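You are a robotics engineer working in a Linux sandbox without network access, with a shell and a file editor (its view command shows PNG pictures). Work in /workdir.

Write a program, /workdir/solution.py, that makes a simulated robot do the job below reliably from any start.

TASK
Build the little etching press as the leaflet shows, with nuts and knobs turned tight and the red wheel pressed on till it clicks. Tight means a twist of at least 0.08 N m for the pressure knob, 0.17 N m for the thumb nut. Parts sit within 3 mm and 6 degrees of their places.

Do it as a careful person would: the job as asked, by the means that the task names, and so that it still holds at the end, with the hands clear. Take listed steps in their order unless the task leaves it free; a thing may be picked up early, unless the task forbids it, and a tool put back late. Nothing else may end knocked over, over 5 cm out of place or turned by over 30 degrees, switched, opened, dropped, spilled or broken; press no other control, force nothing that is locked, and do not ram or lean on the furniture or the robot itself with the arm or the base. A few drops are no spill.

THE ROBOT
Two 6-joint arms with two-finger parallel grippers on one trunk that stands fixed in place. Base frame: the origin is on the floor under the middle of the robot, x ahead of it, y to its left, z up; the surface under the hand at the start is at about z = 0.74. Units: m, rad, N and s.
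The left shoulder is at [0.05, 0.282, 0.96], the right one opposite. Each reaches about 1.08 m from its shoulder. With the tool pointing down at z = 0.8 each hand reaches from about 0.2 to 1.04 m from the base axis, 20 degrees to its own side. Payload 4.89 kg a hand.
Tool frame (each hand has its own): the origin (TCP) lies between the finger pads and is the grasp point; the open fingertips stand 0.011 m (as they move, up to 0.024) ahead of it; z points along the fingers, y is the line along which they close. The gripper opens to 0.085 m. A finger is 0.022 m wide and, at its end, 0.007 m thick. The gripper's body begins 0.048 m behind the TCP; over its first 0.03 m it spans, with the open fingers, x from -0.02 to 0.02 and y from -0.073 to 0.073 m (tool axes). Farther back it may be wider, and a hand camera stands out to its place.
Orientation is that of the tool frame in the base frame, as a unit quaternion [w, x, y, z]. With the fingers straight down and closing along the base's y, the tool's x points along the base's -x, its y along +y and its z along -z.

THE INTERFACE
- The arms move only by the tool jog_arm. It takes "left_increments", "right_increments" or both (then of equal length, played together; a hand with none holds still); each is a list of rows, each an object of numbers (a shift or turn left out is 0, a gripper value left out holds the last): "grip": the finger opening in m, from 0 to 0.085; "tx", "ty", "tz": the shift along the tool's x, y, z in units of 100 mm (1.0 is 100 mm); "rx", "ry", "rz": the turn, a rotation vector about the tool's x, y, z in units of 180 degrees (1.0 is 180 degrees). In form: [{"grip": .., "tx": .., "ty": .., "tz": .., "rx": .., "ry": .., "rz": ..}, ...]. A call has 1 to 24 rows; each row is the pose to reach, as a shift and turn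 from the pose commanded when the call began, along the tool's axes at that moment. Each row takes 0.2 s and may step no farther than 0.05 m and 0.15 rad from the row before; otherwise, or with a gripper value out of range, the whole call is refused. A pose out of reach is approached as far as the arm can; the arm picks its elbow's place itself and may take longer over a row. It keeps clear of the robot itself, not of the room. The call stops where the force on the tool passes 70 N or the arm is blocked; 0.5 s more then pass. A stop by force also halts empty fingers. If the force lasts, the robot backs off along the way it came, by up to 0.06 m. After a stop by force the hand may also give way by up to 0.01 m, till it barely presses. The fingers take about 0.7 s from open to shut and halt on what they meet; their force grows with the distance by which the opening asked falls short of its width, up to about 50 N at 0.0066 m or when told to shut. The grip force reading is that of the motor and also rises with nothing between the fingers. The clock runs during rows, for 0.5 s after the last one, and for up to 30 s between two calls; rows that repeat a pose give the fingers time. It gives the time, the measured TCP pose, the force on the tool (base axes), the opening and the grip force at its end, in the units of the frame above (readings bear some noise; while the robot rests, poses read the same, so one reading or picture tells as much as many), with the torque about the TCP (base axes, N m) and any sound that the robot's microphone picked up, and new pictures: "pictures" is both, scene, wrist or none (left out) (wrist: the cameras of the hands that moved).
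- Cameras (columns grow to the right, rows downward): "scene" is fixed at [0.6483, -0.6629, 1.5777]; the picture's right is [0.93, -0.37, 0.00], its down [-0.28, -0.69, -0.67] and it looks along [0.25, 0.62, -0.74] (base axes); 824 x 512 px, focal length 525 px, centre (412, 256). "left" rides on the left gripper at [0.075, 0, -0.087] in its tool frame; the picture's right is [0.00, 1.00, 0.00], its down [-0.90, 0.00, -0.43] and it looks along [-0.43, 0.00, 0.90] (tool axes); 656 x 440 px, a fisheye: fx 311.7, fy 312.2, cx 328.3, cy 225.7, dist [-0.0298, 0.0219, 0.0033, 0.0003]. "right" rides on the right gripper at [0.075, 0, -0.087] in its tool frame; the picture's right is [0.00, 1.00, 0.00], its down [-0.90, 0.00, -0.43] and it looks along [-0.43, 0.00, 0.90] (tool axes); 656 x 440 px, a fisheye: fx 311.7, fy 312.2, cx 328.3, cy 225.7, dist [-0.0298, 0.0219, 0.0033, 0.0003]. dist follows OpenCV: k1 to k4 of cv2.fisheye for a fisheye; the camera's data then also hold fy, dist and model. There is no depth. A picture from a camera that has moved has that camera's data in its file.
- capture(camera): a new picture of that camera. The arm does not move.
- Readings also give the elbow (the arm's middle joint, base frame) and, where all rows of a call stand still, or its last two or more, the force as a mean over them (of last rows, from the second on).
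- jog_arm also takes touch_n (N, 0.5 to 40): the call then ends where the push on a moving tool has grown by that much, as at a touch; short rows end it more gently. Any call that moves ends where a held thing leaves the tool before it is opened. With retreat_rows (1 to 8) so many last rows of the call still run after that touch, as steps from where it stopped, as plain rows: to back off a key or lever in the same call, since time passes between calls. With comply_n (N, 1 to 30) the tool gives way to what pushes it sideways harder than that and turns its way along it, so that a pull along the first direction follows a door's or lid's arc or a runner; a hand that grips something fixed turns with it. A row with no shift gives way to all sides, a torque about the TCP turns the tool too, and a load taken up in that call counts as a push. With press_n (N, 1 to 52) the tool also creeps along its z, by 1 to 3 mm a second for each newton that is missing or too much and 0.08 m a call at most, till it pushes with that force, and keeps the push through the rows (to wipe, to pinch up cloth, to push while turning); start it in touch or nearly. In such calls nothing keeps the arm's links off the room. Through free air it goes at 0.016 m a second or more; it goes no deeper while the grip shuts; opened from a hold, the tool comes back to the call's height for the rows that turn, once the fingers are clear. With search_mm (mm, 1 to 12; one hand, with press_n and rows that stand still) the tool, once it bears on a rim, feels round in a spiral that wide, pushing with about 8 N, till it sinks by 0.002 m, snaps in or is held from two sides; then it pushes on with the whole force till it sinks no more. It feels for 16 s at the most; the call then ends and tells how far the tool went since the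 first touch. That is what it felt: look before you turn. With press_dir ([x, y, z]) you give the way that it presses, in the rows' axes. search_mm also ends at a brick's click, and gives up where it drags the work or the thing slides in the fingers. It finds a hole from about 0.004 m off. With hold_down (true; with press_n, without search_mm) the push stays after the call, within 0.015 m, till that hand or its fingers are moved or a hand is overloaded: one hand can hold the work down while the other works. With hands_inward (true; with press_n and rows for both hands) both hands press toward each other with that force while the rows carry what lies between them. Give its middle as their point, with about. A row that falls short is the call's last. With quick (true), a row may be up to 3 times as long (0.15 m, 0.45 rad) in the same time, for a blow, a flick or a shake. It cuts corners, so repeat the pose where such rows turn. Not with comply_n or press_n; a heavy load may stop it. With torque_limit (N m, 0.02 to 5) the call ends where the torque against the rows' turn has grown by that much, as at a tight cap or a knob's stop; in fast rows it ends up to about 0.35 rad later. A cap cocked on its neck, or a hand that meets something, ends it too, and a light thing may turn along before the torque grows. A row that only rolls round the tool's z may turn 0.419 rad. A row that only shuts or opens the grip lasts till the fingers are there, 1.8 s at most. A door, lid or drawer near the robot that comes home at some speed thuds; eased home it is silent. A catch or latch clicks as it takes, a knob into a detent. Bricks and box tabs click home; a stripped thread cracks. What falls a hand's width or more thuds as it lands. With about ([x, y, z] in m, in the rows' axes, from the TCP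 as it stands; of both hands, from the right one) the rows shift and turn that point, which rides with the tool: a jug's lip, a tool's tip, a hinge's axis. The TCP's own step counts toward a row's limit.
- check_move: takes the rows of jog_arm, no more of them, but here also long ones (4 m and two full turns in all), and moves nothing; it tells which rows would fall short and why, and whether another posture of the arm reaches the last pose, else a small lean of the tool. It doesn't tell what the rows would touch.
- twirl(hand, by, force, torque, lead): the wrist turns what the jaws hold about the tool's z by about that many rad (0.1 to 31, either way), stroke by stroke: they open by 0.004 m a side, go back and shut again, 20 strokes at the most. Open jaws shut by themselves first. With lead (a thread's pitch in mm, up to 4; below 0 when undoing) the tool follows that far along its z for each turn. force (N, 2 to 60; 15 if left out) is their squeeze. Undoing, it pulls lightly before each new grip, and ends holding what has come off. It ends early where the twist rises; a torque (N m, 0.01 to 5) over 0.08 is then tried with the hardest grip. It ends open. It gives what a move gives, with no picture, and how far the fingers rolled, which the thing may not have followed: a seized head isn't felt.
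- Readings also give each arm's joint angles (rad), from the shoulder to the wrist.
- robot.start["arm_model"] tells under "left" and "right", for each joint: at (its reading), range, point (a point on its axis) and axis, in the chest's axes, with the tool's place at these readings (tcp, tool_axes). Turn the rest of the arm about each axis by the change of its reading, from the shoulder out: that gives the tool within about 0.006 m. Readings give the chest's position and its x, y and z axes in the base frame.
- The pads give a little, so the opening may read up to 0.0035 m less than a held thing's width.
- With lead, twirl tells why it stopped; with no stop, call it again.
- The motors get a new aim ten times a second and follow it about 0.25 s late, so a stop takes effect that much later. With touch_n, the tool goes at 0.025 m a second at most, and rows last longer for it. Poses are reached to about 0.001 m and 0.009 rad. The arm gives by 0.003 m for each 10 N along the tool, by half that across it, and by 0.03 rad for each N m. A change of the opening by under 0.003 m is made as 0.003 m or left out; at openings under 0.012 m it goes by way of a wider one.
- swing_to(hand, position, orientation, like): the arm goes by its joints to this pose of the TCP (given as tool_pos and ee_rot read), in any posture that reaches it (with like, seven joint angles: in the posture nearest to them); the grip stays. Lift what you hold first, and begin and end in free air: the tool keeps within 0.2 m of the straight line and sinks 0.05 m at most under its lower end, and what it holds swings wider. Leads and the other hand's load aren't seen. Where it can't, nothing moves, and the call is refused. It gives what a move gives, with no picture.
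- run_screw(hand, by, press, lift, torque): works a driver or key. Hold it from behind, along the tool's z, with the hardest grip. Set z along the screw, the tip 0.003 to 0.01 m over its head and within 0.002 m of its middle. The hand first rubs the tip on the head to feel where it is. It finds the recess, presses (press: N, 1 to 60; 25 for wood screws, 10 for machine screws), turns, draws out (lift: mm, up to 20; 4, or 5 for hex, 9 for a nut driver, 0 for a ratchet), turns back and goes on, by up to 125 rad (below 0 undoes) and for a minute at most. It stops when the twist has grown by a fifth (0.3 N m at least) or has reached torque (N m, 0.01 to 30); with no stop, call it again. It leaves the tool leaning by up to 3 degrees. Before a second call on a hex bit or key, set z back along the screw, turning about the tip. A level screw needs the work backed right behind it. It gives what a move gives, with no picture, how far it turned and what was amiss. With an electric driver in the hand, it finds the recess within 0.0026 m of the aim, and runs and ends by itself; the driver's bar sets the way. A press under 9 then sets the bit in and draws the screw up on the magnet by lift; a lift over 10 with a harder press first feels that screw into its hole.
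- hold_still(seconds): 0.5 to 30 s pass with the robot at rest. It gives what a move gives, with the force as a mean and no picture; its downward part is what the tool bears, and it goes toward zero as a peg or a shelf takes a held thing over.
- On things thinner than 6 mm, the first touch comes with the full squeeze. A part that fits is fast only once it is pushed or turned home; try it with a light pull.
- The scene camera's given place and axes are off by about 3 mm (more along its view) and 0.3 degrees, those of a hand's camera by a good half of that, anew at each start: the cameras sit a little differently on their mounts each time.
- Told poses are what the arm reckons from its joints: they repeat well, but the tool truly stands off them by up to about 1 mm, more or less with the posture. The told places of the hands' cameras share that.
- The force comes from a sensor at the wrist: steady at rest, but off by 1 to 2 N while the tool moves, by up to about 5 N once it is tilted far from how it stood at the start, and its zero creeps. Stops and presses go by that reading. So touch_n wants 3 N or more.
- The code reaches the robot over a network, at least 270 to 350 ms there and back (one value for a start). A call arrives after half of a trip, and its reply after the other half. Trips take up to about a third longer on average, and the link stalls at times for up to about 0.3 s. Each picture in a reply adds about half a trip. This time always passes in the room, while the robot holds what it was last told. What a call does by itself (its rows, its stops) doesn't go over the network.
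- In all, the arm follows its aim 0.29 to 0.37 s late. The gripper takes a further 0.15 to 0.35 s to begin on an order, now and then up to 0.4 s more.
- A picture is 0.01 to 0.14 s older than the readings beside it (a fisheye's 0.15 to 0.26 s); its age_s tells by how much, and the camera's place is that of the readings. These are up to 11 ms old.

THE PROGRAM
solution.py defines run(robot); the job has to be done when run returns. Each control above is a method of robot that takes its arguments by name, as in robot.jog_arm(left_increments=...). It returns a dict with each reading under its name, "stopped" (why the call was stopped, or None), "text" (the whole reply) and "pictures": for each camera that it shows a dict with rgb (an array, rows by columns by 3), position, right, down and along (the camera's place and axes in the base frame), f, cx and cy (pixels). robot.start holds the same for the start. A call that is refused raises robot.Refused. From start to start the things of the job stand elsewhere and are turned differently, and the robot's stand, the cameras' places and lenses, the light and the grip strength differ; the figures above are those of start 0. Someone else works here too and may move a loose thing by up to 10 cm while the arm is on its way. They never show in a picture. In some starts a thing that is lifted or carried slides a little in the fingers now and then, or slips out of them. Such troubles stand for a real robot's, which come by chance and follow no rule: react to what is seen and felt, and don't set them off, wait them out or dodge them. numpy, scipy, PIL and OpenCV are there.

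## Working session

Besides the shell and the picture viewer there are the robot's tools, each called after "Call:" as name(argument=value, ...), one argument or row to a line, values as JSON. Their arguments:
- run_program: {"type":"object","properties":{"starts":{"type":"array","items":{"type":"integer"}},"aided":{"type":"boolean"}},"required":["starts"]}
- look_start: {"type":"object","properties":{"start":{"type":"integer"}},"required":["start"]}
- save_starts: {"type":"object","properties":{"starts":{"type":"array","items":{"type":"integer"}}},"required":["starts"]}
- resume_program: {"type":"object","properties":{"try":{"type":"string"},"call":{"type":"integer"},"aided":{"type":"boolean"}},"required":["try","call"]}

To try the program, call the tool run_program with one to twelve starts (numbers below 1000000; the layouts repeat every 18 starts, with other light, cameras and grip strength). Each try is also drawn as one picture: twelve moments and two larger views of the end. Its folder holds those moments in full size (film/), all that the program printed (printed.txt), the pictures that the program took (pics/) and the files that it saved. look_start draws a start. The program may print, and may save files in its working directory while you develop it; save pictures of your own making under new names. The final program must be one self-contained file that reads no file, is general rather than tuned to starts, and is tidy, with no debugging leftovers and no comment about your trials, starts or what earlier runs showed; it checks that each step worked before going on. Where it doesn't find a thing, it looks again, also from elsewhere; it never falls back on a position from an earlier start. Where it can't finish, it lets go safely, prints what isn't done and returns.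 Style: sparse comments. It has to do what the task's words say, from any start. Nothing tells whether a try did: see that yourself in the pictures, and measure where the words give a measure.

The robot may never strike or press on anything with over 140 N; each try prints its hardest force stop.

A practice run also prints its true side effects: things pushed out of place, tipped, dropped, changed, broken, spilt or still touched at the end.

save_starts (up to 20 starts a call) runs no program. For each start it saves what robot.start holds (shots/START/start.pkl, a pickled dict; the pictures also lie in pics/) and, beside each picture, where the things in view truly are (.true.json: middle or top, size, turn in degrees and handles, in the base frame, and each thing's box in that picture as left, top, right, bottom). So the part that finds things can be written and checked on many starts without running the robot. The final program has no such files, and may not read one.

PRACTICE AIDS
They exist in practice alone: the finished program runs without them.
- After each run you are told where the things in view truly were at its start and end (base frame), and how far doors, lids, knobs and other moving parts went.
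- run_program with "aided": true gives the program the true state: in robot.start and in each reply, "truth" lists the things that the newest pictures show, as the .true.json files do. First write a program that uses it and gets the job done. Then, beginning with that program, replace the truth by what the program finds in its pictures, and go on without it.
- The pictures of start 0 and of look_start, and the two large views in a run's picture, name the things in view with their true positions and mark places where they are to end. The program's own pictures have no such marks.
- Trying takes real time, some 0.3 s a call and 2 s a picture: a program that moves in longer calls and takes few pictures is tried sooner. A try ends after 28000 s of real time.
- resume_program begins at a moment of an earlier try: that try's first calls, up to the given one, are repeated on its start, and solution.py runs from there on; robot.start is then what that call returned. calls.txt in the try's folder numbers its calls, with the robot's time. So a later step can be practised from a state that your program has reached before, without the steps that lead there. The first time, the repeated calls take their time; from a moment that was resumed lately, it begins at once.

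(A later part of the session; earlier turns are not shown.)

```bash
cd /workdir; wc -l src/*.py; ls; ls work
```

```text
  213 src/a_geom.py
  146 src/b_view.py
  155 src/c_parts.py
  139 src/d_arm.py
  212 src/e_plan.py
  316 src/f_find.py
  146 src/g_bench.py
  159 src/h_hand.py
  125 src/i_screw.py
  294 src/j_build.py
 1905 total
pics
runs
shots
solution.py
src
start0
work
_all.py
build.py
cache
cam.py
dev.py
devtools.py
ed.py
kin.py
lg.sh
lib0.py
m.png
m0.png
m1.png
m2.png
mkseed.py
mo.py
mont.py
seed.pkl
src_ctx3
src_ctx5a
src_ctx6a
src_ctx7a
t_all.py
t_alt.py
t_arm.py
t_cal.py
t_cast.py
t_col.py
t_cr.py
t_d2.py
t_d3.py
t_d4.py
t_dbg.py
t_dims.py
t_drop.py
t_f.py
t_g.py
t_h.py
t_hit.py
t_hov.py
t_hov2.py
t_knob.py
t_m.py
t_mark.py
t_nut.py
t_p2.py
t_pl.py
t_plan.py
t_press.py
t_re.py
t_rol.py
t_roll.py
t_roll2.py
t_s.py
t_show.py
t_sp.py
t_stats.py
t_stroke.py
t_sv.py
t_vol.py
t_w.py
t_wh.py
t_x.py
t_z.py
tail_a.py
tail_b.py
tail_c.py
tail_d.py
tail_e.py
tail_f.py
tail_full.py
tail_g.py
tail_h.py
tail_part.py
tail_survey.py
tail_w.py
```

```bash
cd /workdir/src; cat a_geom.py b_view.py c_parts.py
```

```text
"""Builds the little etching press with two arms, guided by the hand cameras."""
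import collections
import functools
import itertools

import cv2
import numpy as np
from scipy.spatial.transform import Rotation

MM = 0.001
X, Y, Z = np.eye(3)


# ---------------------------------------------------------------- geometry

def unit(v):
    v = np.asarray(v, float)
    return v / (np.linalg.norm(v, axis=-1, keepdims=True) + 1e-12)


def dot(a, b):
    return (a * b).sum(-1)


def spin(vector):
    return cv2.Rodrigues(np.asarray(vector, float))[0]


def turn(axis, degrees):
    return spin(unit(axis) * np.radians(degrees))


def rotvec(R):
    return Rotation.from_matrix(R).as_rotvec()


def pose(p=(0, 0, 0), R=np.eye(3)):
    T = np.eye(4)
    T[:3, :3], T[:3, 3] = R, p
    return T


def inverse(T):
    return pose(-T[:3, :3].T @ T[:3, 3], T[:3, :3].T)


def apply(T, points):
    return np.asarray(points) @ T[:3, :3].T + T[:3, 3]


def shifted(T, by):
    return pose(T[:3, 3] + by, T[:3, :3])


def turned(T, R, about=None):
    about = T[:3, 3] if about is None else about
    return pose(about + R @ (T[:3, 3] - about), R @ T[:3, :3])


def angle(a, b):
    return np.degrees(np.arccos(np.clip(unit(a) @ unit(b), -1, 1)))


def align(a, b):
    """The smallest rotation that takes direction a to b."""
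    axis = np.cross(a, b)
    return turn(axis if np.linalg.norm(axis) > 1e-9 else np.cross(a, [0.6, 0.48, 0.64]), angle(a, b))


def gap(A, B):
    return np.linalg.norm(A[:3, 3] - B[:3, 3]), np.linalg.norm(rotvec(A[:3, :3].T @ B[:3, :3]))


def between(A, B, share):
    R = A[:3, :3] @ spin(rotvec(A[:3, :3].T @ B[:3, :3]) * share)
    return pose(A[:3, 3] + (B[:3, 3] - A[:3, 3]) * share, R)


def span(limits):
    return (-limits, limits) if np.isscalar(limits) else limits


def box(x, y, z, look):
    """A box between limits in mm; one number stands for plus and minus."""
    ends = np.array([span(x), span(y), span(z)], float) * MM
    return False, np.eye(3), ends.mean(1), (ends[:, 1] - ends[:, 0]) / 2, look


def rod(axis, limits, radius, look, at=(0, 0, 0)):
    """A cylinder along an axis, in mm."""
    low, high = span(limits)
    centre = (np.array(at, float) + axis * (low + high) / 2) * MM
    return True, align(Z, axis), centre, np.array([radius, radius, (high - low) / 2]) * MM, look


class Shape:
    """A set of boxes and cylinders."""

    def __init__(self, solids):
        self.solids = list(solids)
        self.round, self.R, self.c, self.half, self.look = (np.array(a) for a in zip(*self.solids))

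    def at(self, T):
        return Shape(zip(self.round, T[:3, :3] @ self.R, apply(T, self.c), self.half, self.look))

    def __add__(self, other):
        return Shape(self.solids + other.solids)

    def near(self, point, reach):
        keep = np.linalg.norm(self.c - point, axis=1) - np.linalg.norm(self.half, axis=1) < reach
        keep[0] = True
        return Shape(itertools.compress(self.solids, keep))

    def distance(self, points):
        """Signed distance of each point to the nearest solid."""
        q = (points[None] - self.c[:, None]) @ self.R
        d = np.abs(q) - self.half[:, None]
        d[self.round, :, 0] = np.hypot(q[self.round, :, 0], q[self.round, :, 1]) - self.half[self.round, :1]
        d[self.round, :, 1] = -1
        return (np.linalg.norm(np.maximum(d, 0), axis=2) + np.minimum(d.max(2), 0)).min(0)

    def cast(self, eye, rays):
        """Distance, solid and surface normal where each ray first hits."""
        o, d, h = (eye - self.c)[:, None] @ self.R, rays[None] @ self.R + 1e-12, self.half[:, None]
        middle, spread = -o / d, h / np.abs(d)
        r = self.round
        a = d[r, :, 0] ** 2 + d[r, :, 1] ** 2
        b = (o[r, :, 0] * d[r, :, 0] + o[r, :, 1] * d[r, :, 1]) / a
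        square = b * b - (o[r, :, 0] ** 2 + o[r, :, 1] ** 2 - h[r, :, 0] ** 2) / a
        middle[r, :, :2] = -b[..., None]
        spread[r, :, :2] = (np.sign(square) * np.sqrt(np.abs(square)))[..., None]
        enter = middle - spread
        t = enter.max(2)
        t[(t > (middle + spread).min(2)) | (t < 0)] = 9.0
        solid, ray = t.argmin(0), np.arange(len(rays))
        t, face, local = t[solid, ray], enter[solid, ray].argmax(1), d[solid, ray]
        normal = -np.eye(3)[face] * np.sign(local)
        wall = r[solid] & (face < 2)
        normal[wall] = unit((o[solid, 0] + local * t[:, None])[wall] * [1, 1, 0])
        return t, solid, (self.R[solid] @ normal[..., None])[..., 0]

    def edges(self, eye, step):
        """Points and tangents along all edges and outlines, hidden ones included."""
        points, tangents = [], []
        for is_round, R, c, h, _ in self.solids:
            h, lines = h + 0.02 * MM, []
            if is_round:
                a = np.linspace(0, 2 * np.pi, max(12, int(2 * np.pi * h[0] / step)), endpoint=False)
                ring = np.stack([np.cos(a), np.sin(a), 0 * a], 1)
                e = (eye - c) @ R
                for end in (-1, 1) if h[2] > 0.5 * MM else (np.sign(e[2]),):
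                    points.append((ring * h[0] + Z * h[2] * end) @ R.T + c)
                    tangents.append(ring[:, [1, 0, 2]] * [-1, 1, 0] @ R.T)
                if np.hypot(*e[:2]) > h[0]:
                    for a in np.arctan2(e[1], e[0]) + np.arccos(h[0] / np.hypot(*e[:2])) * np.array([-1, 1]):
                        lines.append((np.array([np.cos(a), np.sin(a), 0]) * h[0], 2))
            else:
                lines = [(np.roll([0, a, b], k) * h, k) for k in range(3) for a in (-1, 1) for b in (-1, 1)]
            for start, k in lines:
                count = int(2 * h[k] / step + 0.3)
                if count:
                    along = ((np.arange(count) + 0.5) / count * 2 - 1) * h[k]
                    points.append(R @ start + c + along[:, None] * R[:, k])
                    tangents.append(np.tile(R[:, k], (count, 1)))
        return np.vstack(points), np.vstack(tangents)

    def showing(self, eye, points, tangents):
        """Which of these edge points the shape itself lets the eye see as edges."""
        depth = np.linalg.norm(points - eye, axis=1)
        aside = unit(np.cross(points - eye, tangents)) * 0.25 * MM
        (t0, _, _), (t1, s1, n1), (t2, s2, n2) = (self.cast(eye, unit(points + aside * k - eye)) for k in (0, 1, -1))
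        keep = (t0 > depth - 0.4 * MM) & (np.minimum(t1, t2) < 8) & (np.abs(dot(unit(points - eye), tangents)) < 0.97)
        return keep & ((np.abs(t1 - t2) > 4 * MM) | (dot(n1, n2) < 0.7) | (self.look[s1] != self.look[s2]))

    def outline(self, view, others, step):
        """The edges that show in a picture, as points and tangents."""
        eye = view.eye
        points, tangents = self.edges(eye, step)
        keep = view.inside(view.project(points))
        if keep.any():
            keep[keep] = self.showing(eye, points[keep], tangents[keep])
        depth = np.linalg.norm(points - eye, axis=1)
        aside = unit(np.cross(points - eye, tangents)) * 1.25 * MM
        for cover, wide in ((others, 0), (view.hand, 1), (view.hand, -1)):
            if cover and keep.any():
                keep[keep] = cover.cast(eye, unit(points + aside * wide - eye)[keep])[0] > depth[keep] - 1.5 * MM
        return points[keep], tangents[keep]

    def skin(self, step):
        """Points all over the surface."""
        points = []
        for is_round, R, c, h, _ in self.solids:
            axes = [np.linspace(-1, 1, int(np.ceil(2 * s / step)) + 1) for s in h]
            p = np.stack(np.meshgrid(*axes), -1).reshape(-1, 3)
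            p = p[np.abs(p).max(1) > 0.999]
            if is_round:
                p[:, :2] = unit(p[:, :2]) * np.abs(p[:, :2]).max(1, keepdims=True)
            points.append(p * h @ R.T + c)
        return np.vstack(points)


class Wire:
    """Straight edges that are always in sight."""

    def __init__(self, ends):
        self.ends = np.asarray(ends, float)

    def at(self, T):
        return Wire(apply(T, self.ends))

    def outline(self, view, others, step):
        lines = [np.linspace(a, b, int(np.linalg.norm(b - a) / step) + 2) for a, b in self.ends]
        return np.vstack(lines), np.vstack([np.tile(unit(p[-1] - p[0]), (len(p), 1)) for p in lines])


# ---------------------------------------------------------------- cameras

class View:
    """A picture with its camera's pose and lens."""

    def __init__(self, picture):
        u, _, vt = np.linalg.svd(np.array([picture["right"], picture["down"], picture["along"]], float).T)
        self.T = pose(picture["position"], u @ vt)
        self.focal = np.array([picture["f"], picture.get("fy", picture["f"])], float)
        self.centre = np.array([picture["cx"], picture["cy"]], float)
        self.lens = np.array(picture["dist"], float) if picture.get("model") == "fisheye" else None
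        self.rgb = picture["rgb"]
        self.soft = cv2.GaussianBlur(self.rgb.astype(np.uint16) * 256, (0, 0), 0.7)
        self.hand = None

    def moved(self, T):
        other = object.__new__(View)
        other.__dict__.update(self.__dict__)
        other.T = T @ self.T
        other.hand = self.hand and self.hand.at(T)
        return other

    @property
    def eye(self):
        return self.T[:3, 3]

    def bend(self, theta):
        t, k = theta * theta, self.lens
        return 1 + t * (k[0] + t * (k[1] + t * (k[2] + t * k[3])))

    def project(self, points):
        q = (points - self.eye) @ self.T[:3, :3]
        if self.lens is None:
            return q[..., :2] / np.maximum(q[..., 2:], 1e-6) * self.focal + self.centre
        r = np.hypot(q[..., :1], q[..., 1:2]) + 1e-12
        theta = np.arctan2(r, q[..., 2:])
        return q[..., :2] / r * theta * self.bend(theta) * self.focal + self.centre

    def inside(self, uv, margin=4):
        rows, columns = self.rgb.shape[:2]
        ok = (uv > margin).all(-1) & (uv < [columns - 1 - margin, rows - 1 - margin]).all(-1)
        return ok if self.lens is None else ok & (np.linalg.norm((uv - self.centre) / self.focal, axis=-1) < 1.0)

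    def colours(self, uv):
        flat = uv.reshape(-1, 2).astype(np.float32)
        padded = np.resize(flat, (len(flat) // 512 + 1, 512, 2))
        found = cv2.remap(self.soft, padded, None, cv2.INTER_LINEAR, borderMode=cv2.BORDER_REPLICATE)
        return found.reshape(-1, 3)[:len(flat)].reshape(uv.shape[:-1] + (3,)) / np.float32(256)

    def rays(self, uv):
        q = (uv - self.centre) / self.focal
        theta = r = np.linalg.norm(q, axis=-1, keepdims=True) + 1e-12
        for _ in range(6):
            theta = np.arctan(r) if self.lens is None else r / self.bend(theta)
        return np.concatenate([q / r * np.sin(theta), np.cos(theta)], -1) @ self.T[:3, :3].T

    def open_sight(self):
        """Which pixels show something other than the hand, at a quarter of the picture's size."""
        rows, columns = self.rgb.shape[:2]
        uv = np.stack(np.meshgrid(np.arange(1.5, columns, 4), np.arange(1.5, rows, 4)), -1)
        clear = self.inside(uv)
        if self.hand:
            clear[clear] = self.hand.cast(self.eye, self.rays(uv[clear]))[0] > 8
        return cv2.erode(clear.astype(np.uint8), np.ones((3, 3), np.uint8)) > 0

    def shows(self, uv):
        cell = np.clip(uv / 4, 0, np.array(self.open_sight.shape[::-1]) - 1).astype(int)
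        return self.inside(uv) & self.open_sight[cell[..., 1], cell[..., 0]]

    def across(self, points, tangents, reach):
        """Edge strength every half pixel across each edge, and the pixels that a shift of its point makes."""
        uv = self.project(points)
        along = unit(self.project(points + tangents * 1e-5) - uv)
        normal = along[:, ::-1] * [1, -1]
        line = uv[:, None] + normal[:, None] * np.arange(-reach - 1, reach + 1.1, 0.5)[:, None]
        left, mid, right = (self.colours(line + along[:, None] * k) for k in (-1.5, 0, 1.5))
        mean = (left + mid + right) / 3
        change = np.linalg.norm(mean[:, 3:-1] - mean[:, 1:-3], axis=2)
        sideways = np.linalg.norm(right - left, axis=2)[:, 2:-2] / 3
        slope = np.stack([((self.project(points + axis * 1e-5) - uv) * normal).sum(1) for axis in np.eye(3)], 1)
        return change, sideways, slope / 1e-5


def edge_peaks(change, sideways, count=3):
    """Place in pixels and weight of the clearest edges on each profile."""
    before, mid, after = change[:, :-2], change[:, 1:-1], change[:, 2:]
    clear = np.maximum(mid - 1.5 * sideways[:, 1:-1] - 1, 0) * ((mid > before) & (mid >= after))
    place = np.arange(mid.shape[1]) - (mid.shape[1] - 1) / 2
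    place = (place + (before - after) / (2 * np.minimum(before + after - 2 * mid, -1e-6))) / 2
    best = np.argsort(-clear, axis=1)[:, :count]
    clear = np.take_along_axis(clear, best, 1)
    return np.clip(np.take_along_axis(place, best, 1), -99, 99), clear / (clear + 6)


def twist(shift=(), about=(), mm=1.0, degrees=1.0):
    """Rows of the ways a thing may be off: along and about the given axes, each by its usual amount."""
    rows = [np.r_[a * MM * mm, 0, 0, 0] for a in shift] + [np.r_[0, 0, 0, a * np.radians(degrees)] for a in about]
    return np.array(rows)


def nudge(T, motion):
    return pose(T[:3, 3] + motion[:3], spin(motion[3:]) @ T[:3, :3])


def measure(views, shape, T, others, reach, step):
    """For all edge points: profiles, and pixels per unit of motion of the shape."""
    placed, found = shape.at(T), []
    for view in views:
        points, tangents = placed.outline(view, others, step)
        if len(points):
            change, sideways, slope = view.across(points, tangents, reach)
            found.append((change, sideways, np.hstack([slope, np.cross(points - T[:3, 3], slope)])))
    return [np.vstack(a) for a in zip(*found)]


def fit(views, shape, T, freedom, others=None, reaches=(8, 3), step=2.5 * MM):
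    """Moves the shape within its freedom till its edges lie on the pictures'. Gives the pose and their support."""
    total, support = np.zeros(len(freedom)), 0.0
    draws = np.random.default_rng(0).normal(size=(1500, len(freedom)))
    for reach in reaches:
        found = measure(views, shape, T, others, reach, step)
        if not found or len(found[0]) < 12:
            return T, 0.0
        change, sideways, J = found[0], found[1], found[2] @ freedom.T
        place, weight = edge_peaks(change, sideways)
        x = np.zeros(len(freedom))
        if reach > 4:
            grid = np.arange(-reach - 1, reach + 1.1, 0.5)
            field = (weight[..., None] * np.exp(-(grid - place[..., None]) ** 2 / 3)).max(1)
            scale = np.minimum(1, 0.4 * reach / (np.sqrt((J ** 2).mean(0)) + 1e-9))
            for shrink in (1, 0.35):
                tries = np.vstack([x, x + draws * scale * shrink])
                cells = (np.rint((some @ J.T + reach + 1) * 2).astype(int) for some in np.array_split(tries, 10))
                score = np.hstack([field[np.arange(len(J)), np.clip(c, 0, len(grid) - 1)].sum(1) for c in cells])
                x = tries[(score - ((tries + total) ** 2).sum(1)).argmax()]
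        for sigma in (1.6, 1.3, 1.0, 0.8, 0.7, 0.7, 0.6, 0.6):
            share = weight * np.exp(-(place - (J @ x)[:, None]) ** 2 / (2 * sigma ** 2))
            trust = share / (share.sum(1, keepdims=True) + 0.15) * weight / 2
            x = np.linalg.solve((J.T * trust.sum(1)) @ J + np.eye(len(x)), J.T @ (trust * place).sum(1) - total)
        support = float((weight * np.exp(-(place - (J @ x)[:, None]) ** 2 / 2)).max(1).mean())
        total += x
        T = nudge(T, x @ freedom)
    return T, support


# ---------------------------------------------------------------- the hand

HALF_OUTLINE = np.array([
    [(-11, 42.7, -21), (-11, 42.7, 6)], [(-7, 42.6, 10.8), (7, 42.6, 10.8)], [(10, 44.3, 8.9), (10, 48.3, 9)],
    [(11, 49, 7), (11, 49.1, 2)], [(11, 44.5, -26.5), (11, 49, -26.6)], [(11, 8.2, -49.1), (11, 14.7, -49.1)],
    [(11, 1.3, -50.8), (11, 6.4, -49.5)], [(19.5, 29.4, -49.5), (19.5, 20.9, -59.4)]]) * MM
OPEN_HAND = Wire(np.vstack([HALF_OUTLINE, HALF_OUTLINE * [1, -1, 1]]))


def mount_error(views):
    """Where the open fingers seem to stand, in views that are given in the tool's frame."""
    freedom = twist((X, Y, Z), (X, Y, Z), 1.5, 0.17)
    starts = [pose(np.array(p) * MM) for p in itertools.product((-2, 2), repeat=3)]
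    found = [fit(views[:2], OPEN_HAND, T, freedom, reaches=(12, 6, 3), step=1.5 * MM) for T in starts]
    best = max(found, key=lambda f: f[1])[0]
    return fit(views, OPEN_HAND, pose(best[:3, 3]), freedom, reaches=(3, 3, 2), step=0.5 * MM)


def tip_of(width):
    """How far the fingertips stand ahead of the TCP at this opening."""
    return (np.sqrt(57.5 ** 2 - (width / MM / 2 - 5.7) ** 2) - 33) * MM


def link(a, b, half_x, thickness):
    a, b = np.r_[0, a] * MM, np.r_[0, b] * MM
    half = np.array([half_x * MM, thickness / 2 * MM, np.linalg.norm(b - a) / 2])
    return False, align(Z, unit(b - a)), (a + b) / 2, half, "hand"


@functools.lru_cache(maxsize=None)
def hand_model(width_mm):
    """The hand at this opening, with points on the fingertips and on the rest."""
    h, t = width_mm / 2, tip_of(width_mm * MM) / MM
    tips, rest = [], [box(20, 42, (-90, -48), "hand"), rod(Z, (-245, -92), 39, "hand"),
                      box((-55, -30), 20, (-120, -80), "hand"), box((64, 100), 16, (-113, -80), "hand"),
                      box((36, 72), 9, (-122, -97), "hand")]
    for s in (-1, 1):
        elbow = (s * (63 + h * 0.12), -62 - h * 0.5)
        tips += [box(11, sorted((s * h, s * (h + 7.5))), (t - 37.5, t), "hand"),
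                 box(8, sorted((s * h, s * (h + 13))), (t - 38, t - 6), "hand"),
                 box(11, sorted((s * h, s * (h + 13))), (t - 38, t - 14), "hand")]
        rest += [link((s * (h + 4), t - 45), (s * (h + 31), t - 47), 13.5, 14),
                 link((s * (h + 27), t - 45), elbow, 13.5, 12), link(elbow, (s * 35, -80), 10, 16),
                 link((s * (h + 9), t - 50), (s * 13, -77), 19.5, 12)]
    return Shape(tips + rest), Shape(tips).skin(5.5 * MM), Shape(rest).skin(16 * MM)


def hand_at(width):
    return hand_model(int(round(width / MM)))


# ---------------------------------------------------------------- the kit
# All in the axes of the finished press: x along the rollers, away from the wheel; y along the bed; z up.

PAIRS = list(itertools.product((-1, 1), repeat=2))
STUD_TOP = 146 * MM
RACK_TOP, BOARD_TOP, TABLE_TOP = -4.3 * MM, -12 * MM, -21 * MM

BASE = Shape([box(57, 100, (-10, 0), "blue")]
             + [box(29.3, sorted((k * 78, k * 92)), (0, 50), "blue") for k in (-1, 1)]
             + [box(sorted((j * 29.3, j * 35.7)), sorted((k * 78, k * 92)), (0, 55.5), "blue") for j, k in PAIRS]
             + [rod(Z, (0, 146), 2.8, "steel", (j * 45, k * 40, 0)) for j, k in PAIRS])
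HOLDER = Shape([box((-170, -140), (-370, -270), (-12, 8), "rack")]
               + [rod(Z, (7.5, 8.1), 4.8, "dark", (-155, y, 0)) for y in (-350, -290)])
BOARD = Shape([box((-205, 145), 400, (-21, -12), "wood")])
RACKS = Shape([box((45, 95), (y - 18, y + 18), (-12, -7), "rack") for y in (-171, -241)]
              + [box((105 + k * 10.7 - 3, 105 + k * 10.7 + 3), (y - 40, y + 40), (-12, -2), "rack")
                 for y in (200, 335) for k in (-1, 1)]
              + [box((81 + k * 11 - 3, 81 + k * 11 + 3), (-355, -307), (-12, 0), "rack") for k in (-1, 1)])
RESTS = Shape(box((x - 20, x + 20), (270 + k * y - 6, 270 + k * y + 6), (-12, -4), "rack")
              for x, y in ((-152, 50), (-67, 50), (22, 70)) for k in (-1, 1))
TABLE = Shape([box((-265, 500), 900, (-50, -21), "table")])
KEEP_OUT = Shape([(False, turn(Y, 25), np.array([0.262, -0.25, 0.105]), np.array([0.05, 0.3, 0.2]), "air"),
                  box(250, (450, 900), (-19, 60), "air")])
FURNITURE = TABLE + BOARD + HOLDER + RACKS + RESTS


def patch(x, y, z):
    """Points, in mm, where the finger pads may bear."""
    axes = [np.linspace(*span(s), int(np.ptp(span(s)) / 1.5) + 1) for s in (x, y, z)]
    return np.stack(np.meshgrid(*axes), -1).reshape(-1, 3)


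class Hold:
    """A way to close the fingers on a part: along which axis, how wide, and around which points."""

    def __init__(self, axis, width, anchors, bearing, depths, asides=(0,), cost=0.0):
        self.axis, self.width, self.cost = axis, width * MM, cost
        self.anchors, self.bearing = np.array(anchors, float) * MM, bearing * MM
        self.offsets = [(d * MM, u * MM) for d in depths for u in asides]


class Kind:
    """A kind of part: its shape, the ways to hold it, the sides that may lie up (the handiest first), its symmetry."""

    def __init__(self, name, solids, middle, holds, ups=(Z,), axis=None, flips=True, racked=False):
        self.name, self.shape, self.holds, self.ups, self.racked = name, Shape(solids), holds, ups, racked
        self.middle = np.array(middle, float) * MM
        self.skin = self.shape.skin(4 * MM)
        self.size = np.ptp(self.skin, axis=0).max()
        self.core = Shape((r, R, c, h - 2 * MM, look) for r, R, c, h, look in solids if h.min() > 2 * MM).skin(6 * MM)
        spins = [turn(axis, a) for a in range(0, 360, 15)] if axis is not None else [np.eye(3)]
        self.alike = np.array([pose(R=F @ S) for F in ([np.eye(3), turn(Z, 180)] if flips else [np.eye(3)])
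                               for S in spins])


def slab(name, length, width, height, look, places):
    hold = Hold(X, width, [(0, k * y, height) for y in places for k in (-1, 1)], patch(0, length / 2, (0, height)),
                (1, 2.2, 3.6) if height < 6 else (5, 7, 10))
    return Kind(name, [box(width / 2, length / 2, (0, height), look)], (0, 0, height / 2), [hold], racked=True)


ROLLER = [rod(X, 33, 16, "steel"), rod(X, 37, 9, "steel"), rod(X, 54, 6.5, "steel")]
ROLLER_HOLD = Hold(Y, 32, [(x, 0, 0) for x in (-18, -12, -6, 0, 6, 12, 18)], patch(33, 0, 1.5), (5, 8))
FRAME_LEGS = np.vstack([patch(0, (-52, -8), (60, 119)), patch(0, (8, 52), (60, 119))])
CORNERS = (-6, 0, 6)
MAKESHIFT = 20.0  # the cost of a hold that only serves to turn a part over

FRAME = Kind("side frame",
             [box(7, 7.4, (0, 26), "blue")] + [box(7, sorted((k * 7.4, k * 52)), (0, 119), "blue") for k in (-1, 1)]
             + [rod(Z, (118.5, 119.1), 3.3, "dark", (0, k * 40, 0)) for k in (-1, 1)],
             (0, 0, 57), [Hold(X, 14, [(0, y, 119) for y in (-22, -10, 0, 10, 22)], FRAME_LEGS, (22, 30)),
                          Hold(Y, 44.6, [(7, k * 29.7, z) for k in (-1, 1) for z in (58, 85)], patch(7, 0, (26, 119)),
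                               (-4, -2.5, -1, 1, 3, 5.5), cost=MAKESHIFT)], (Z, X))
DRIVE_ROLLER = Kind("drive roller", ROLLER + [rod(X, (-72, -54), 4.8, "brass")], (0, 0, 0), [ROLLER_HOLD],
                    axis=X, flips=False)
TOP_ROLLER = Kind("top roller", ROLLER, (0, 0, 0), [ROLLER_HOLD], axis=X)
BED = slab("press bed", 210, 56, 8, "brown", (62, 63.5, 65, 105))
GREY_FELT = slab("grey felt", 160, 52, 5, "grey", (70, 73, 76))
CREAM_FELT = slab("cream felt", 160, 52, 5, "cream", (70, 73, 76))
BLOCK = Kind("bearing block",
             [box(7.8, 6.8, (0, 22), "brass"), rod(Z, (21.5, 22.1), 4, "slate")]
             + [box(sorted((k * 7.8, k * 10.5)), 13, (4, 22), "brass") for k in (-1, 1)], (0, 0, 12),
             [Hold(X, 21, [(0, 0, 13)], patch(0, 13, (4, 22)), (-3, -1, 1, 4, 7), CORNERS),
              Hold(Y, 26, [(0, 0, 13)], np.vstack([patch((k * 9, k * 9), 0, (4, 22)) for k in (-1, 1)]),
                   (-1, 1, 4, 7), (-4, 0, 4), 1.0)], (Z, X, Y, -Z))
BAR = Kind("bridge bar",
           [box(9, 52, (0, 12), "steel"), rod(Z, (11.5, 12.05), 8, "brass"), rod(Z, (11.5, 12.1), 4, "dark")]
           + [rod(Z, (11.5, 12.1), 3.7, "dark", (0, k * 40, 0)) for k in (-1, 1)]
           + [rod(Z, (-0.1, 0.5), 3.7, "dark", (0, k * 40, 0)) for k in (-1, 0, 1)], (0, 0, 6),
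           [Hold(X, 18, [(0, y, 6) for y in (-54, -40, -20, 0, 20, 40, 54)], patch(0, 52, (0, 12)), (-1, 1.5, 4), CORNERS),
            Hold(Z, 12, [(0, y, 6) for y in (-25, 0, 25)], patch(9, 52, 0), (-2, 1, 4), cost=MAKESHIFT)], (Z, Y, X, -Z))
NUT = Kind("thumb nut",
           [rod(Z, (4, 13), 12.4, "brass"), rod(Z, (0, 4), 7, "brass"), rod(Z, (12.5, 13.1), 2.9, "dark"),
            rod(Z, (-0.1, 0.5), 2.9, "dark")], (0, 0, 8),
           [Hold(X, 24.4, [(0, 0, 8.5)], patch(0, 1.5, (4, 13)), (-1, 0.5, 2, 3.5, 5, 6.7, 9), CORNERS)], (Z, X, -Z), Z, False)
KNOB = Kind("pressure knob",
            [rod(Z, (34, 46), 13.3, "black"), rod(Z, (18, 34), 6, "steel"), rod(Z, (0, 18), 3.7, "steel")], (0, 0, 30),
            [Hold(X, 26.6, [(0, 0, 40)], patch(0, 1.5, (34, 46)), (2, 4, 6, 9), CORNERS),
             Hold(X, 12, [(0, 0, 24)], patch(0, 1.5, (18, 34)), (-1, 1, 3), CORNERS, MAKESHIFT)],
            (X + 0.29 * Z, -Z, Z), Z, False)
WHEEL = Kind("red wheel", [rod(X, 7, 26.9, "red"), rod(X, (-8.5, 0), 9, "brass")], (0, 0, 0),
             [Hold(Y, 54, [(0, 0, 0)], patch(7, 0, 1.5), (1, 3, 5, 8, 11), CORNERS)], (-X, Z, X), X, False)
```

```bash
cd /workdir/src; cat d_arm.py e_plan.py
```

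```text
# ---------------------------------------------------------------- the arms

class Trouble(Exception):
    """A step did not work out."""


class Mistaken(Trouble):
    """A part was found to lie otherwise than planned for."""


UPPER_ARM, FOREARM, SIDEWAYS, WRIST, HAND_LENGTH = 0.425, 0.392, 0.134, 0.1, 0.242
JOINTS = [0, 1, 3, 4, 5, 6]
WIDE_OPEN = 0.085


class Arm:
    def __init__(self, robot, name):
        self.robot, self.name, self.side = robot, name, 1 if name == "right" else -1
        model = robot.start["arm_model"][name]
        self.root = np.array(model["point"][0]) + robot.start["chest position"]
        self.limits = np.array(model["range"])[JOINTS] + [0.1, -0.1]
        self.limits[2, 0], self.limits[4] = 0.3, (0.5, np.pi - 0.5)
        self.clicked = False
        self.read(robot.start)
        self.mount = inverse(self.T) @ View(robot.start["pictures"][name]).T
        self.aim, self.opening, self.part = self.T, WIDE_OPEN, None

    def read(self, reply):
        self.reply = reply
        self.clicked |= any(sound in str(reply.get("heard")) for sound in ("snap", "click"))
        value = lambda key: np.array(reply[f"{self.name}_{key}"], float)
        self.T = pose(value("tool_pos"), Rotation.from_quat(np.roll(value("ee_rot"), -1)).as_matrix())
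        self.force, self.torque = value("wrist_force"), value("wrist_torque")
        self.width, self.q = float(value("width")), value("joint angles")[JOINTS]
        return reply

    def joints_for(self, T):
        """Joint angles with the elbow up for one or many poses; NaN where out of reach."""
        x, z = T[..., :3, 0], T[..., :3, 2]
        w = T[..., :3, 3] - HAND_LENGTH * z - self.root
        with np.errstate(invalid="ignore"):
            heading = np.arctan2(w[..., 1], w[..., 0]) - self.side * np.arcsin(SIDEWAYS / np.hypot(w[..., 0], w[..., 1]))
            u = np.stack([np.cos(heading), np.sin(heading), 0 * heading], -1)
            v = np.cross(Z, u)
            n = unit(np.cross(z, v))
            out, up = dot(w - WRIST * n, u), (w - WRIST * n)[..., 2]
            elbow = np.arccos((out ** 2 + up ** 2 - UPPER_ARM ** 2 - FOREARM ** 2) / (2 * UPPER_ARM * FOREARM))
            lift = np.arctan2(out, up) - np.arctan2(FOREARM * np.sin(elbow), UPPER_ARM + FOREARM * np.cos(elbow))
            q = np.stack([self.side * heading, lift, elbow, lift + elbow + np.arctan2(n[..., 2], dot(n, u)),
                          np.arccos(self.side * dot(z, v)),
                          self.side * np.arctan2(dot(np.cross(x, n), z), -dot(x, n))], -1)
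            q[~((q > self.limits[:, 0]) & (q < self.limits[:, 1])).all(-1)] = np.nan
        return q

    def links_at(self, q):
        """The tool's pose at these joint angles, and points along the forearm and wrist."""
        u = turn(Z, np.degrees(self.side * q[0])) @ X
        v, fore, dip = np.cross(Z, u), q[1] + q[2], q[1] + q[2] - q[3]
        elbow = self.root + UPPER_ARM * (np.sin(q[1]) * u + np.cos(q[1]) * Z)
        end = elbow + FOREARM * (np.sin(fore) * u + np.cos(fore) * Z)
        n = np.cos(dip) * u - np.sin(dip) * Z
        z = self.side * v * np.cos(q[4]) + np.cross(v, n) * np.sin(q[4])
        x = spin(z * self.side * q[5]) @ -n
        bend = end + self.side * SIDEWAYS * v
        T = pose(bend + WRIST * n + HAND_LENGTH * z, np.array([x, np.cross(z, x), z]).T)
        return T, np.array([(elbow + end) / 2, end, (end + bend) / 2, bend])

    def reaches(self, T):
        return not np.isnan(self.joints_for(T)[0])

    def drawn_in(self, T):
        """The nearest pose toward the shoulder that the arm reaches."""
        inward = unit((self.root - T[:3, 3]) * [1, 1, 0])
        return next((P for P in (shifted(T, inward * d) for d in np.arange(0, 0.2, 0.005)) if self.reaches(P)), None)

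    def row(self, T):
        step = inverse(self.aim) @ T
        values = np.r_[step[:3, 3] * 10, rotvec(step[:3, :3]) / np.pi]
        return dict(zip(("tx", "ty", "tz", "rx", "ry", "rz"), map(float, values)))

    def follow(self, path, opening=None, look=False, closing=None, **options):
        """Plays poses as rows. Gives the reason if the robot stopped early."""
        while path:
            now, path = path[:24], path[24:]
            rows = [self.row(T) for T in now]
            if opening is not None:
                self.opening = rows[0]["grip"] = float(np.clip(opening, 0, WIDE_OPEN))
            if closing is not None and not path:
                self.opening = rows[-1]["grip"] = float(closing)
            if look and not path:
                options["pictures"] = "wrist"
            try:
                self.read(self.robot.jog_arm(**{f"{self.name}_increments": rows}, **options))
            except self.robot.Refused as refusal:
                raise Trouble(f"a move was refused: {refusal}") from refusal
            far, wide = gap(now[-1], self.T)
            if self.reply["stopped"] or "press_n" in options or far > 6 * MM or wide > 0.04:
                self.aim = self.T
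            else:
                self.aim = now[-1] if options.keys() - {"pictures"} else between(now[-1], self.T, 0.25)
            if self.reply["stopped"]:
                return self.reply["stopped"]
        return None

    def line(self, T, step=0.04, start=None):
        start = self.aim if start is None else start
        far, wide = gap(start, T)
        count = int(max(far / step, wide / 0.13)) + 1
        return [between(start, T, (k + 1) / count) for k in range(count)]

    def move(self, T, step=0.04, **options):
        return self.follow(self.line(T, step), **options)

    def grip(self, opening, **options):
        return self.follow([self.aim], opening, **options)

    def press(self, way, force, rows=2, **options):
        """Creeps along a direction till the hand pushes with this force."""
        direction = [float(v) for v in unit(way) @ self.aim[:3, :3]]
        return self.follow([self.aim] * rows, press_n=force, press_dir=direction, **options)

    def view(self):
        """The newest picture of this hand's camera, taken now if the last reply has none."""
        picture = self.reply.get("pictures", {}).get(self.name)
        view = View(picture or self.robot.capture(camera=self.name)["pictures"][self.name])
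        view.camera, view.tool, view.T = self.name, self.T, self.T @ self.mount
        view.hand = hand_at(self.width)[0].at(self.T)
        return view

    def calibrate(self, views):
        """Corrects the camera's mount by where the open fingers show in these views, and the views with it."""
        error, support = mount_error([view.moved(inverse(view.tool)) for view in views])
        if support > 0.5:
            self.mount = inverse(error) @ self.mount
        for view in views:
            view.T = view.tool @ self.mount
        return views


# ---------------------------------------------------------------- planning

DOWN = np.diag([-1.0, 1.0, -1.0])
LEANS = sorted({s * a for a in (0, 8, 15, 22, 30, 38, 45, 52, 60, 75, 90, 105, 120, 135, 150, 165, 180)
                for s in (-1, 1)} - {-180})
HOVER = 0.04


class Part:
    def __init__(self, kind, T, way=Z * HOVER):
        self.kind, self.T, self.way, self.built, self.doubted = kind, T, way, False, False
        self.grip = self.planned = self.width = self.origin = None

    @property
    def middle(self):
        return apply(self.T, self.kind.middle)

    @property
    def shape(self):
        return self.kind.shape.at(self.T)

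    @property
    def side_up(self):
        """Which of its kind's ways of lying is nearest to the part's."""
        return ((self.T @ self.kind.alike)[:, 2, :3] @ unit(self.kind.ups).T).max(0).argmax()

    @property
    def ready(self):
        """Whether it may go straight to its seat: on its side, a part's top is easily taken for its bottom."""
        return self.side_up == 0 or self.kind in (KNOB, WHEEL)


class Room:
    """Everything that a hand has to keep clear of."""

    def __init__(self, shape):
        self.shape = shape
        small = Shape(s for s in shape.solids if s[4] not in ("air", "table", "wood") and s[3].min() > 0.6 * MM)
        self.points = small.edges(np.array([0.0, 0.0, 1.0]), 6 * MM)[0]

    def clearance(self, T, opening, load=None):
        """Free space around the hand at this pose, and around the points that it carries."""
        hand, tips, rest = hand_at(opening)
        centre = apply(T, [0, 0, -0.05])
        close = self.points[np.linalg.norm(self.points - centre, axis=1) < 0.16]
        free = min(0.05, self.shape.near(T[:3, 3], 0.11).distance(apply(T, tips)).min(),
                   self.shape.near(centre, 0.17).distance(apply(T, rest)).min() - 1.5 * MM)
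        if len(close):
            free = min(free, hand.distance(apply(inverse(T), close)).min())
        if load is not None:
            free = min(free, self.shape.near(T[:3, 3], 0.25).distance(apply(T, load)).min())
        return free

    def admits(self, arm, T):
        """Whether the forearm and wrist keep clear with the hand at this pose."""
        return self.shape.distance(arm.links_at(arm.joints_for(T))[1]).min() > 0.1

    def along(self, path, opening, load, needs):
        """Whether each pose of a path has the free space it needs."""
        spare, last = -1.0, path[0]
        for T, need in zip(path, needs):
            far, wide = gap(last, T)
            spare, last = spare - far - 0.17 * wide, T
            if spare < need:
                spare = self.clearance(T, opening, load)
                if spare < need:
                    return False
        return True


def joint_path(arm, start, goal, step):
    qa, qb = arm.joints_for(start), arm.joints_for(goal)
    qa = arm.q if np.isnan(qa[0]) else qa
    coarse = [arm.links_at(qa + (qb - qa) * s)[0] for s in np.linspace(0, 1, 9)]
    size = np.array([gap(a, b) for a, b in zip(coarse, coarse[1:])]).max(0) * 8
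    count = int(max(size[0] / step, size[1] / (step * 3.2))) + 1
    return [arm.links_at(qa + (qb - qa) * k / count)[0] for k in range(1, count)] + [goal]


EXITS = [0 * Z] + [Z * rise for rise in (0.03, 0.07, 0.12, 0.17, 0.23, 0.29)] + [
    way * rise for way in (Z - 0.5 * X, Z - 1.5 * X, Z - 0.5 * Y, Z + 0.5 * Y) for rise in (0.04, 0.1, 0.2)]


def route(arm, room, goal, opening, step):
    """Poses that lead clear of everything to the goal: out, across and in."""
    load = None if arm.part is None else apply(inverse(arm.part.grip), arm.part.kind.shape.skin(9 * MM))
    ends = [(T[:3, 3], room.clearance(T, opening, load) - MM) for T in (arm.aim, goal)]

    def free(path, slope):
        needs = [min(0.012, *(c + slope * np.linalg.norm(T[:3, 3] - p) for p, c in ends)) for T in path]
        return room.along(path, opening, load, needs)

    @functools.lru_cache(maxsize=None)
    def outside(end, k, slope):
        foot = (arm.aim, goal)[end]
        top = arm.drawn_in(shifted(foot, EXITS[k])) if k else foot
        return top if top is not None and (not k or free(arm.line(top, 0.01, foot), slope)) else None

    pairs = sorted(itertools.product(range(len(EXITS)), repeat=2), key=lambda ks: sum(np.abs(EXITS[k]).sum() for k in ks))
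    for slope, (j, k) in itertools.product((0.2, 0.02), pairs):
        first, last = outside(0, j, slope), outside(1, k, slope)
        if first is not None and last is not None and free(joint_path(arm, first, last, 0.012), slope):
            out = arm.line(first, step) + [first] if j else []
            into = [last] + arm.line(goal, step, last) if k else []
            return out + joint_path(arm, first, last, step) + into
    raise Trouble("no free way for the arm")


@functools.lru_cache(maxsize=None)
def grips_of(kind):
    """Poses of the hand in the part's frame, their widths, and how poorly they hold."""
    found = []
    for hold in kind.holds:
        tip = tip_of(hold.width)
        tips, rest = hand_at(hold.width + 4 * MM)[1], hand_at(hold.width)[2]
        for anchor, lean, (depth, aside) in itertools.product(hold.anchors, LEANS, hold.offsets):
            z = turn(hold.axis, lean) @ (-X if hold.axis is Z else -Z)
            x = np.cross(hold.axis, z)
            G = pose(anchor - z * (tip - depth) - x * aside, np.array([x, hold.axis, z]).T)
            on = apply(inverse(G), hold.bearing)[:, ::2]
            on = on[(np.abs(on[:, 0]) < 11 * MM) & (on[:, 1] < tip) & (on[:, 1] > tip - 37 * MM)]
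            if len(on) < 6:
                continue
            spread = np.linalg.norm(on.std(0)) / MM
            lever = np.linalg.norm(on.mean(0) - apply(inverse(G), kind.middle)[::2]) / MM
            off_pad = np.abs(on[:, 0].mean()) / MM
            cost = hold.cost + (5 + lever / 8) / spread + off_pad / 12 + 8 / len(on)
            free = min(kind.shape.distance(apply(G, rest)).min() - 3 * MM, kind.shape.distance(apply(G, tips)).min())
            if spread > 1.5 and free > 0:
                found += [(G, hold.width, cost), (G @ pose(R=turn(Z, 180)), hold.width, cost)]
    return tuple(np.array(a) for a in zip(*found))


def strain(arm, hands, *ways):
    """How awkward these poses of the hand are, there and shifted along each way; infinite if out of reach."""
    lean = np.degrees(np.arccos(np.clip(-hands[..., 2, 2], -1, 1)))
    cost = np.where(lean < 77, (lean / 45) ** 2 + 6 * hands[..., 2, 1] ** 2, np.inf)
    for way in (0 * Z,) + ways:
        moved = hands.copy()
        moved[..., :3, 3] += way
        q = arm.joints_for(moved)
        cost = cost + 4 * np.maximum(0.6 - q[..., 2], 0) + 0.04 * q[..., 5] ** 2 + np.maximum(np.abs(q[..., 5]) - 2.5, 0)
    return np.where(np.isnan(cost), np.inf, cost)


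class Stop:
    """Where a part is taken or left: its possible poses there, and the straight way in from free space."""

    def __init__(self, poses, way, spare, margin=1.0 * MM):
        self.poses, self.way, self.spare, self.margin = np.array(poses), way, spare, margin

    def costs(self, arm, room, grips, widths):
        hands = self.poses[None] @ grips[:, None]
        cost = strain(arm, hands, self.way)
        ok = np.nonzero(np.isfinite(cost))
        if len(ok[0]):
            w = widths[ok[0]][:, None]
            corners = np.array([(x * 11 * MM, y, 1) for x, y in PAIRS]) * np.stack(
                [np.ones_like(w), w / 2 + 5 * MM, tip_of(w)], -1)
            points = corners @ hands[ok][:, :3, :3].swapaxes(1, 2) + hands[ok][:, None, :3, 3]
            near = room.shape.near(points.mean((0, 1)), np.ptp(points, axis=(0, 1)).max())
            free = np.concatenate([near.distance(p) for p in np.array_split(points.reshape(-1, 3), len(w) // 900 + 1)])
            free = free.reshape(-1, 4).min(1)
            cost[ok] += np.where(free > self.margin, np.maximum(0, 1.5 - free / 0.002), np.inf)
        return hands, cost

    def way_for(self, hand):
        """The way in, bent into the plane of the fingers so that they pass the part."""
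        return self.way - hand[:3, 1] * (hand[:3, 1] @ self.way)

    def opening(self, room, own, hand, width):
        """The widest opening with which the hand gets in and out here, or None. The part has its own shape in the hand."""
        way = self.way_for(hand)
        path = [shifted(hand, way * s) for s in np.linspace(0, 1, int(np.linalg.norm(way) / 0.008) + 2)]
        needs = [self.margin] * len(path)
        openings = (width + s for s in self.spare if own.distance(hand_at(width + s)[1]).min() > 0)
        if room.along(path, width, None, needs):
            return next((opening for opening in openings if room.along(path, opening, None, needs)), None)
        return None


Visit = collections.namedtuple("Visit", "T way opening")
Plan = collections.namedtuple("Plan", "cost arm grip width visits")


def plan_grip(arms, room, kind, choices, stops):
    """The best arm and grip that suit all the stops, or None."""
    grips, widths, base = choices
    tables = [[stop.costs(arm, room, grips, widths) for stop in stops] for arm in arms]
    totals = np.array([base + sum(cost.min(1) for _, cost in table) for table in tables])
    checked = {}
    for _ in range(5000):
        a, g = np.unravel_index(totals.argmin(), totals.shape)
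        if not np.isfinite(totals[a, g]):
            break
        visits = []
        for s, (stop, (hands, cost)) in enumerate(zip(stops, tables[a])):
            k = cost[g].argmin()
            hand, way = hands[g, k], stop.way_for(hands[g, k])
            key = (s, widths[g], np.round(hand, 5).tobytes())
            if key not in checked:
                checked[key] = stop.opening(room, kind.shape.at(inverse(grips[g])), hand, widths[g])
            if checked[key] is None or not room.admits(arms[a], hand) or not arms[a].reaches(shifted(hand, way)):
                cost[g, k] = np.inf
                totals[a, g] = base[g] + sum(c[g].min() for _, c in tables[a])
                break
            visits.append(Visit(stop.poses[k], way, checked[key]))
        else:
            return Plan(totals[a, g], arms[a], grips[g], widths[g], visits)
    return None
```

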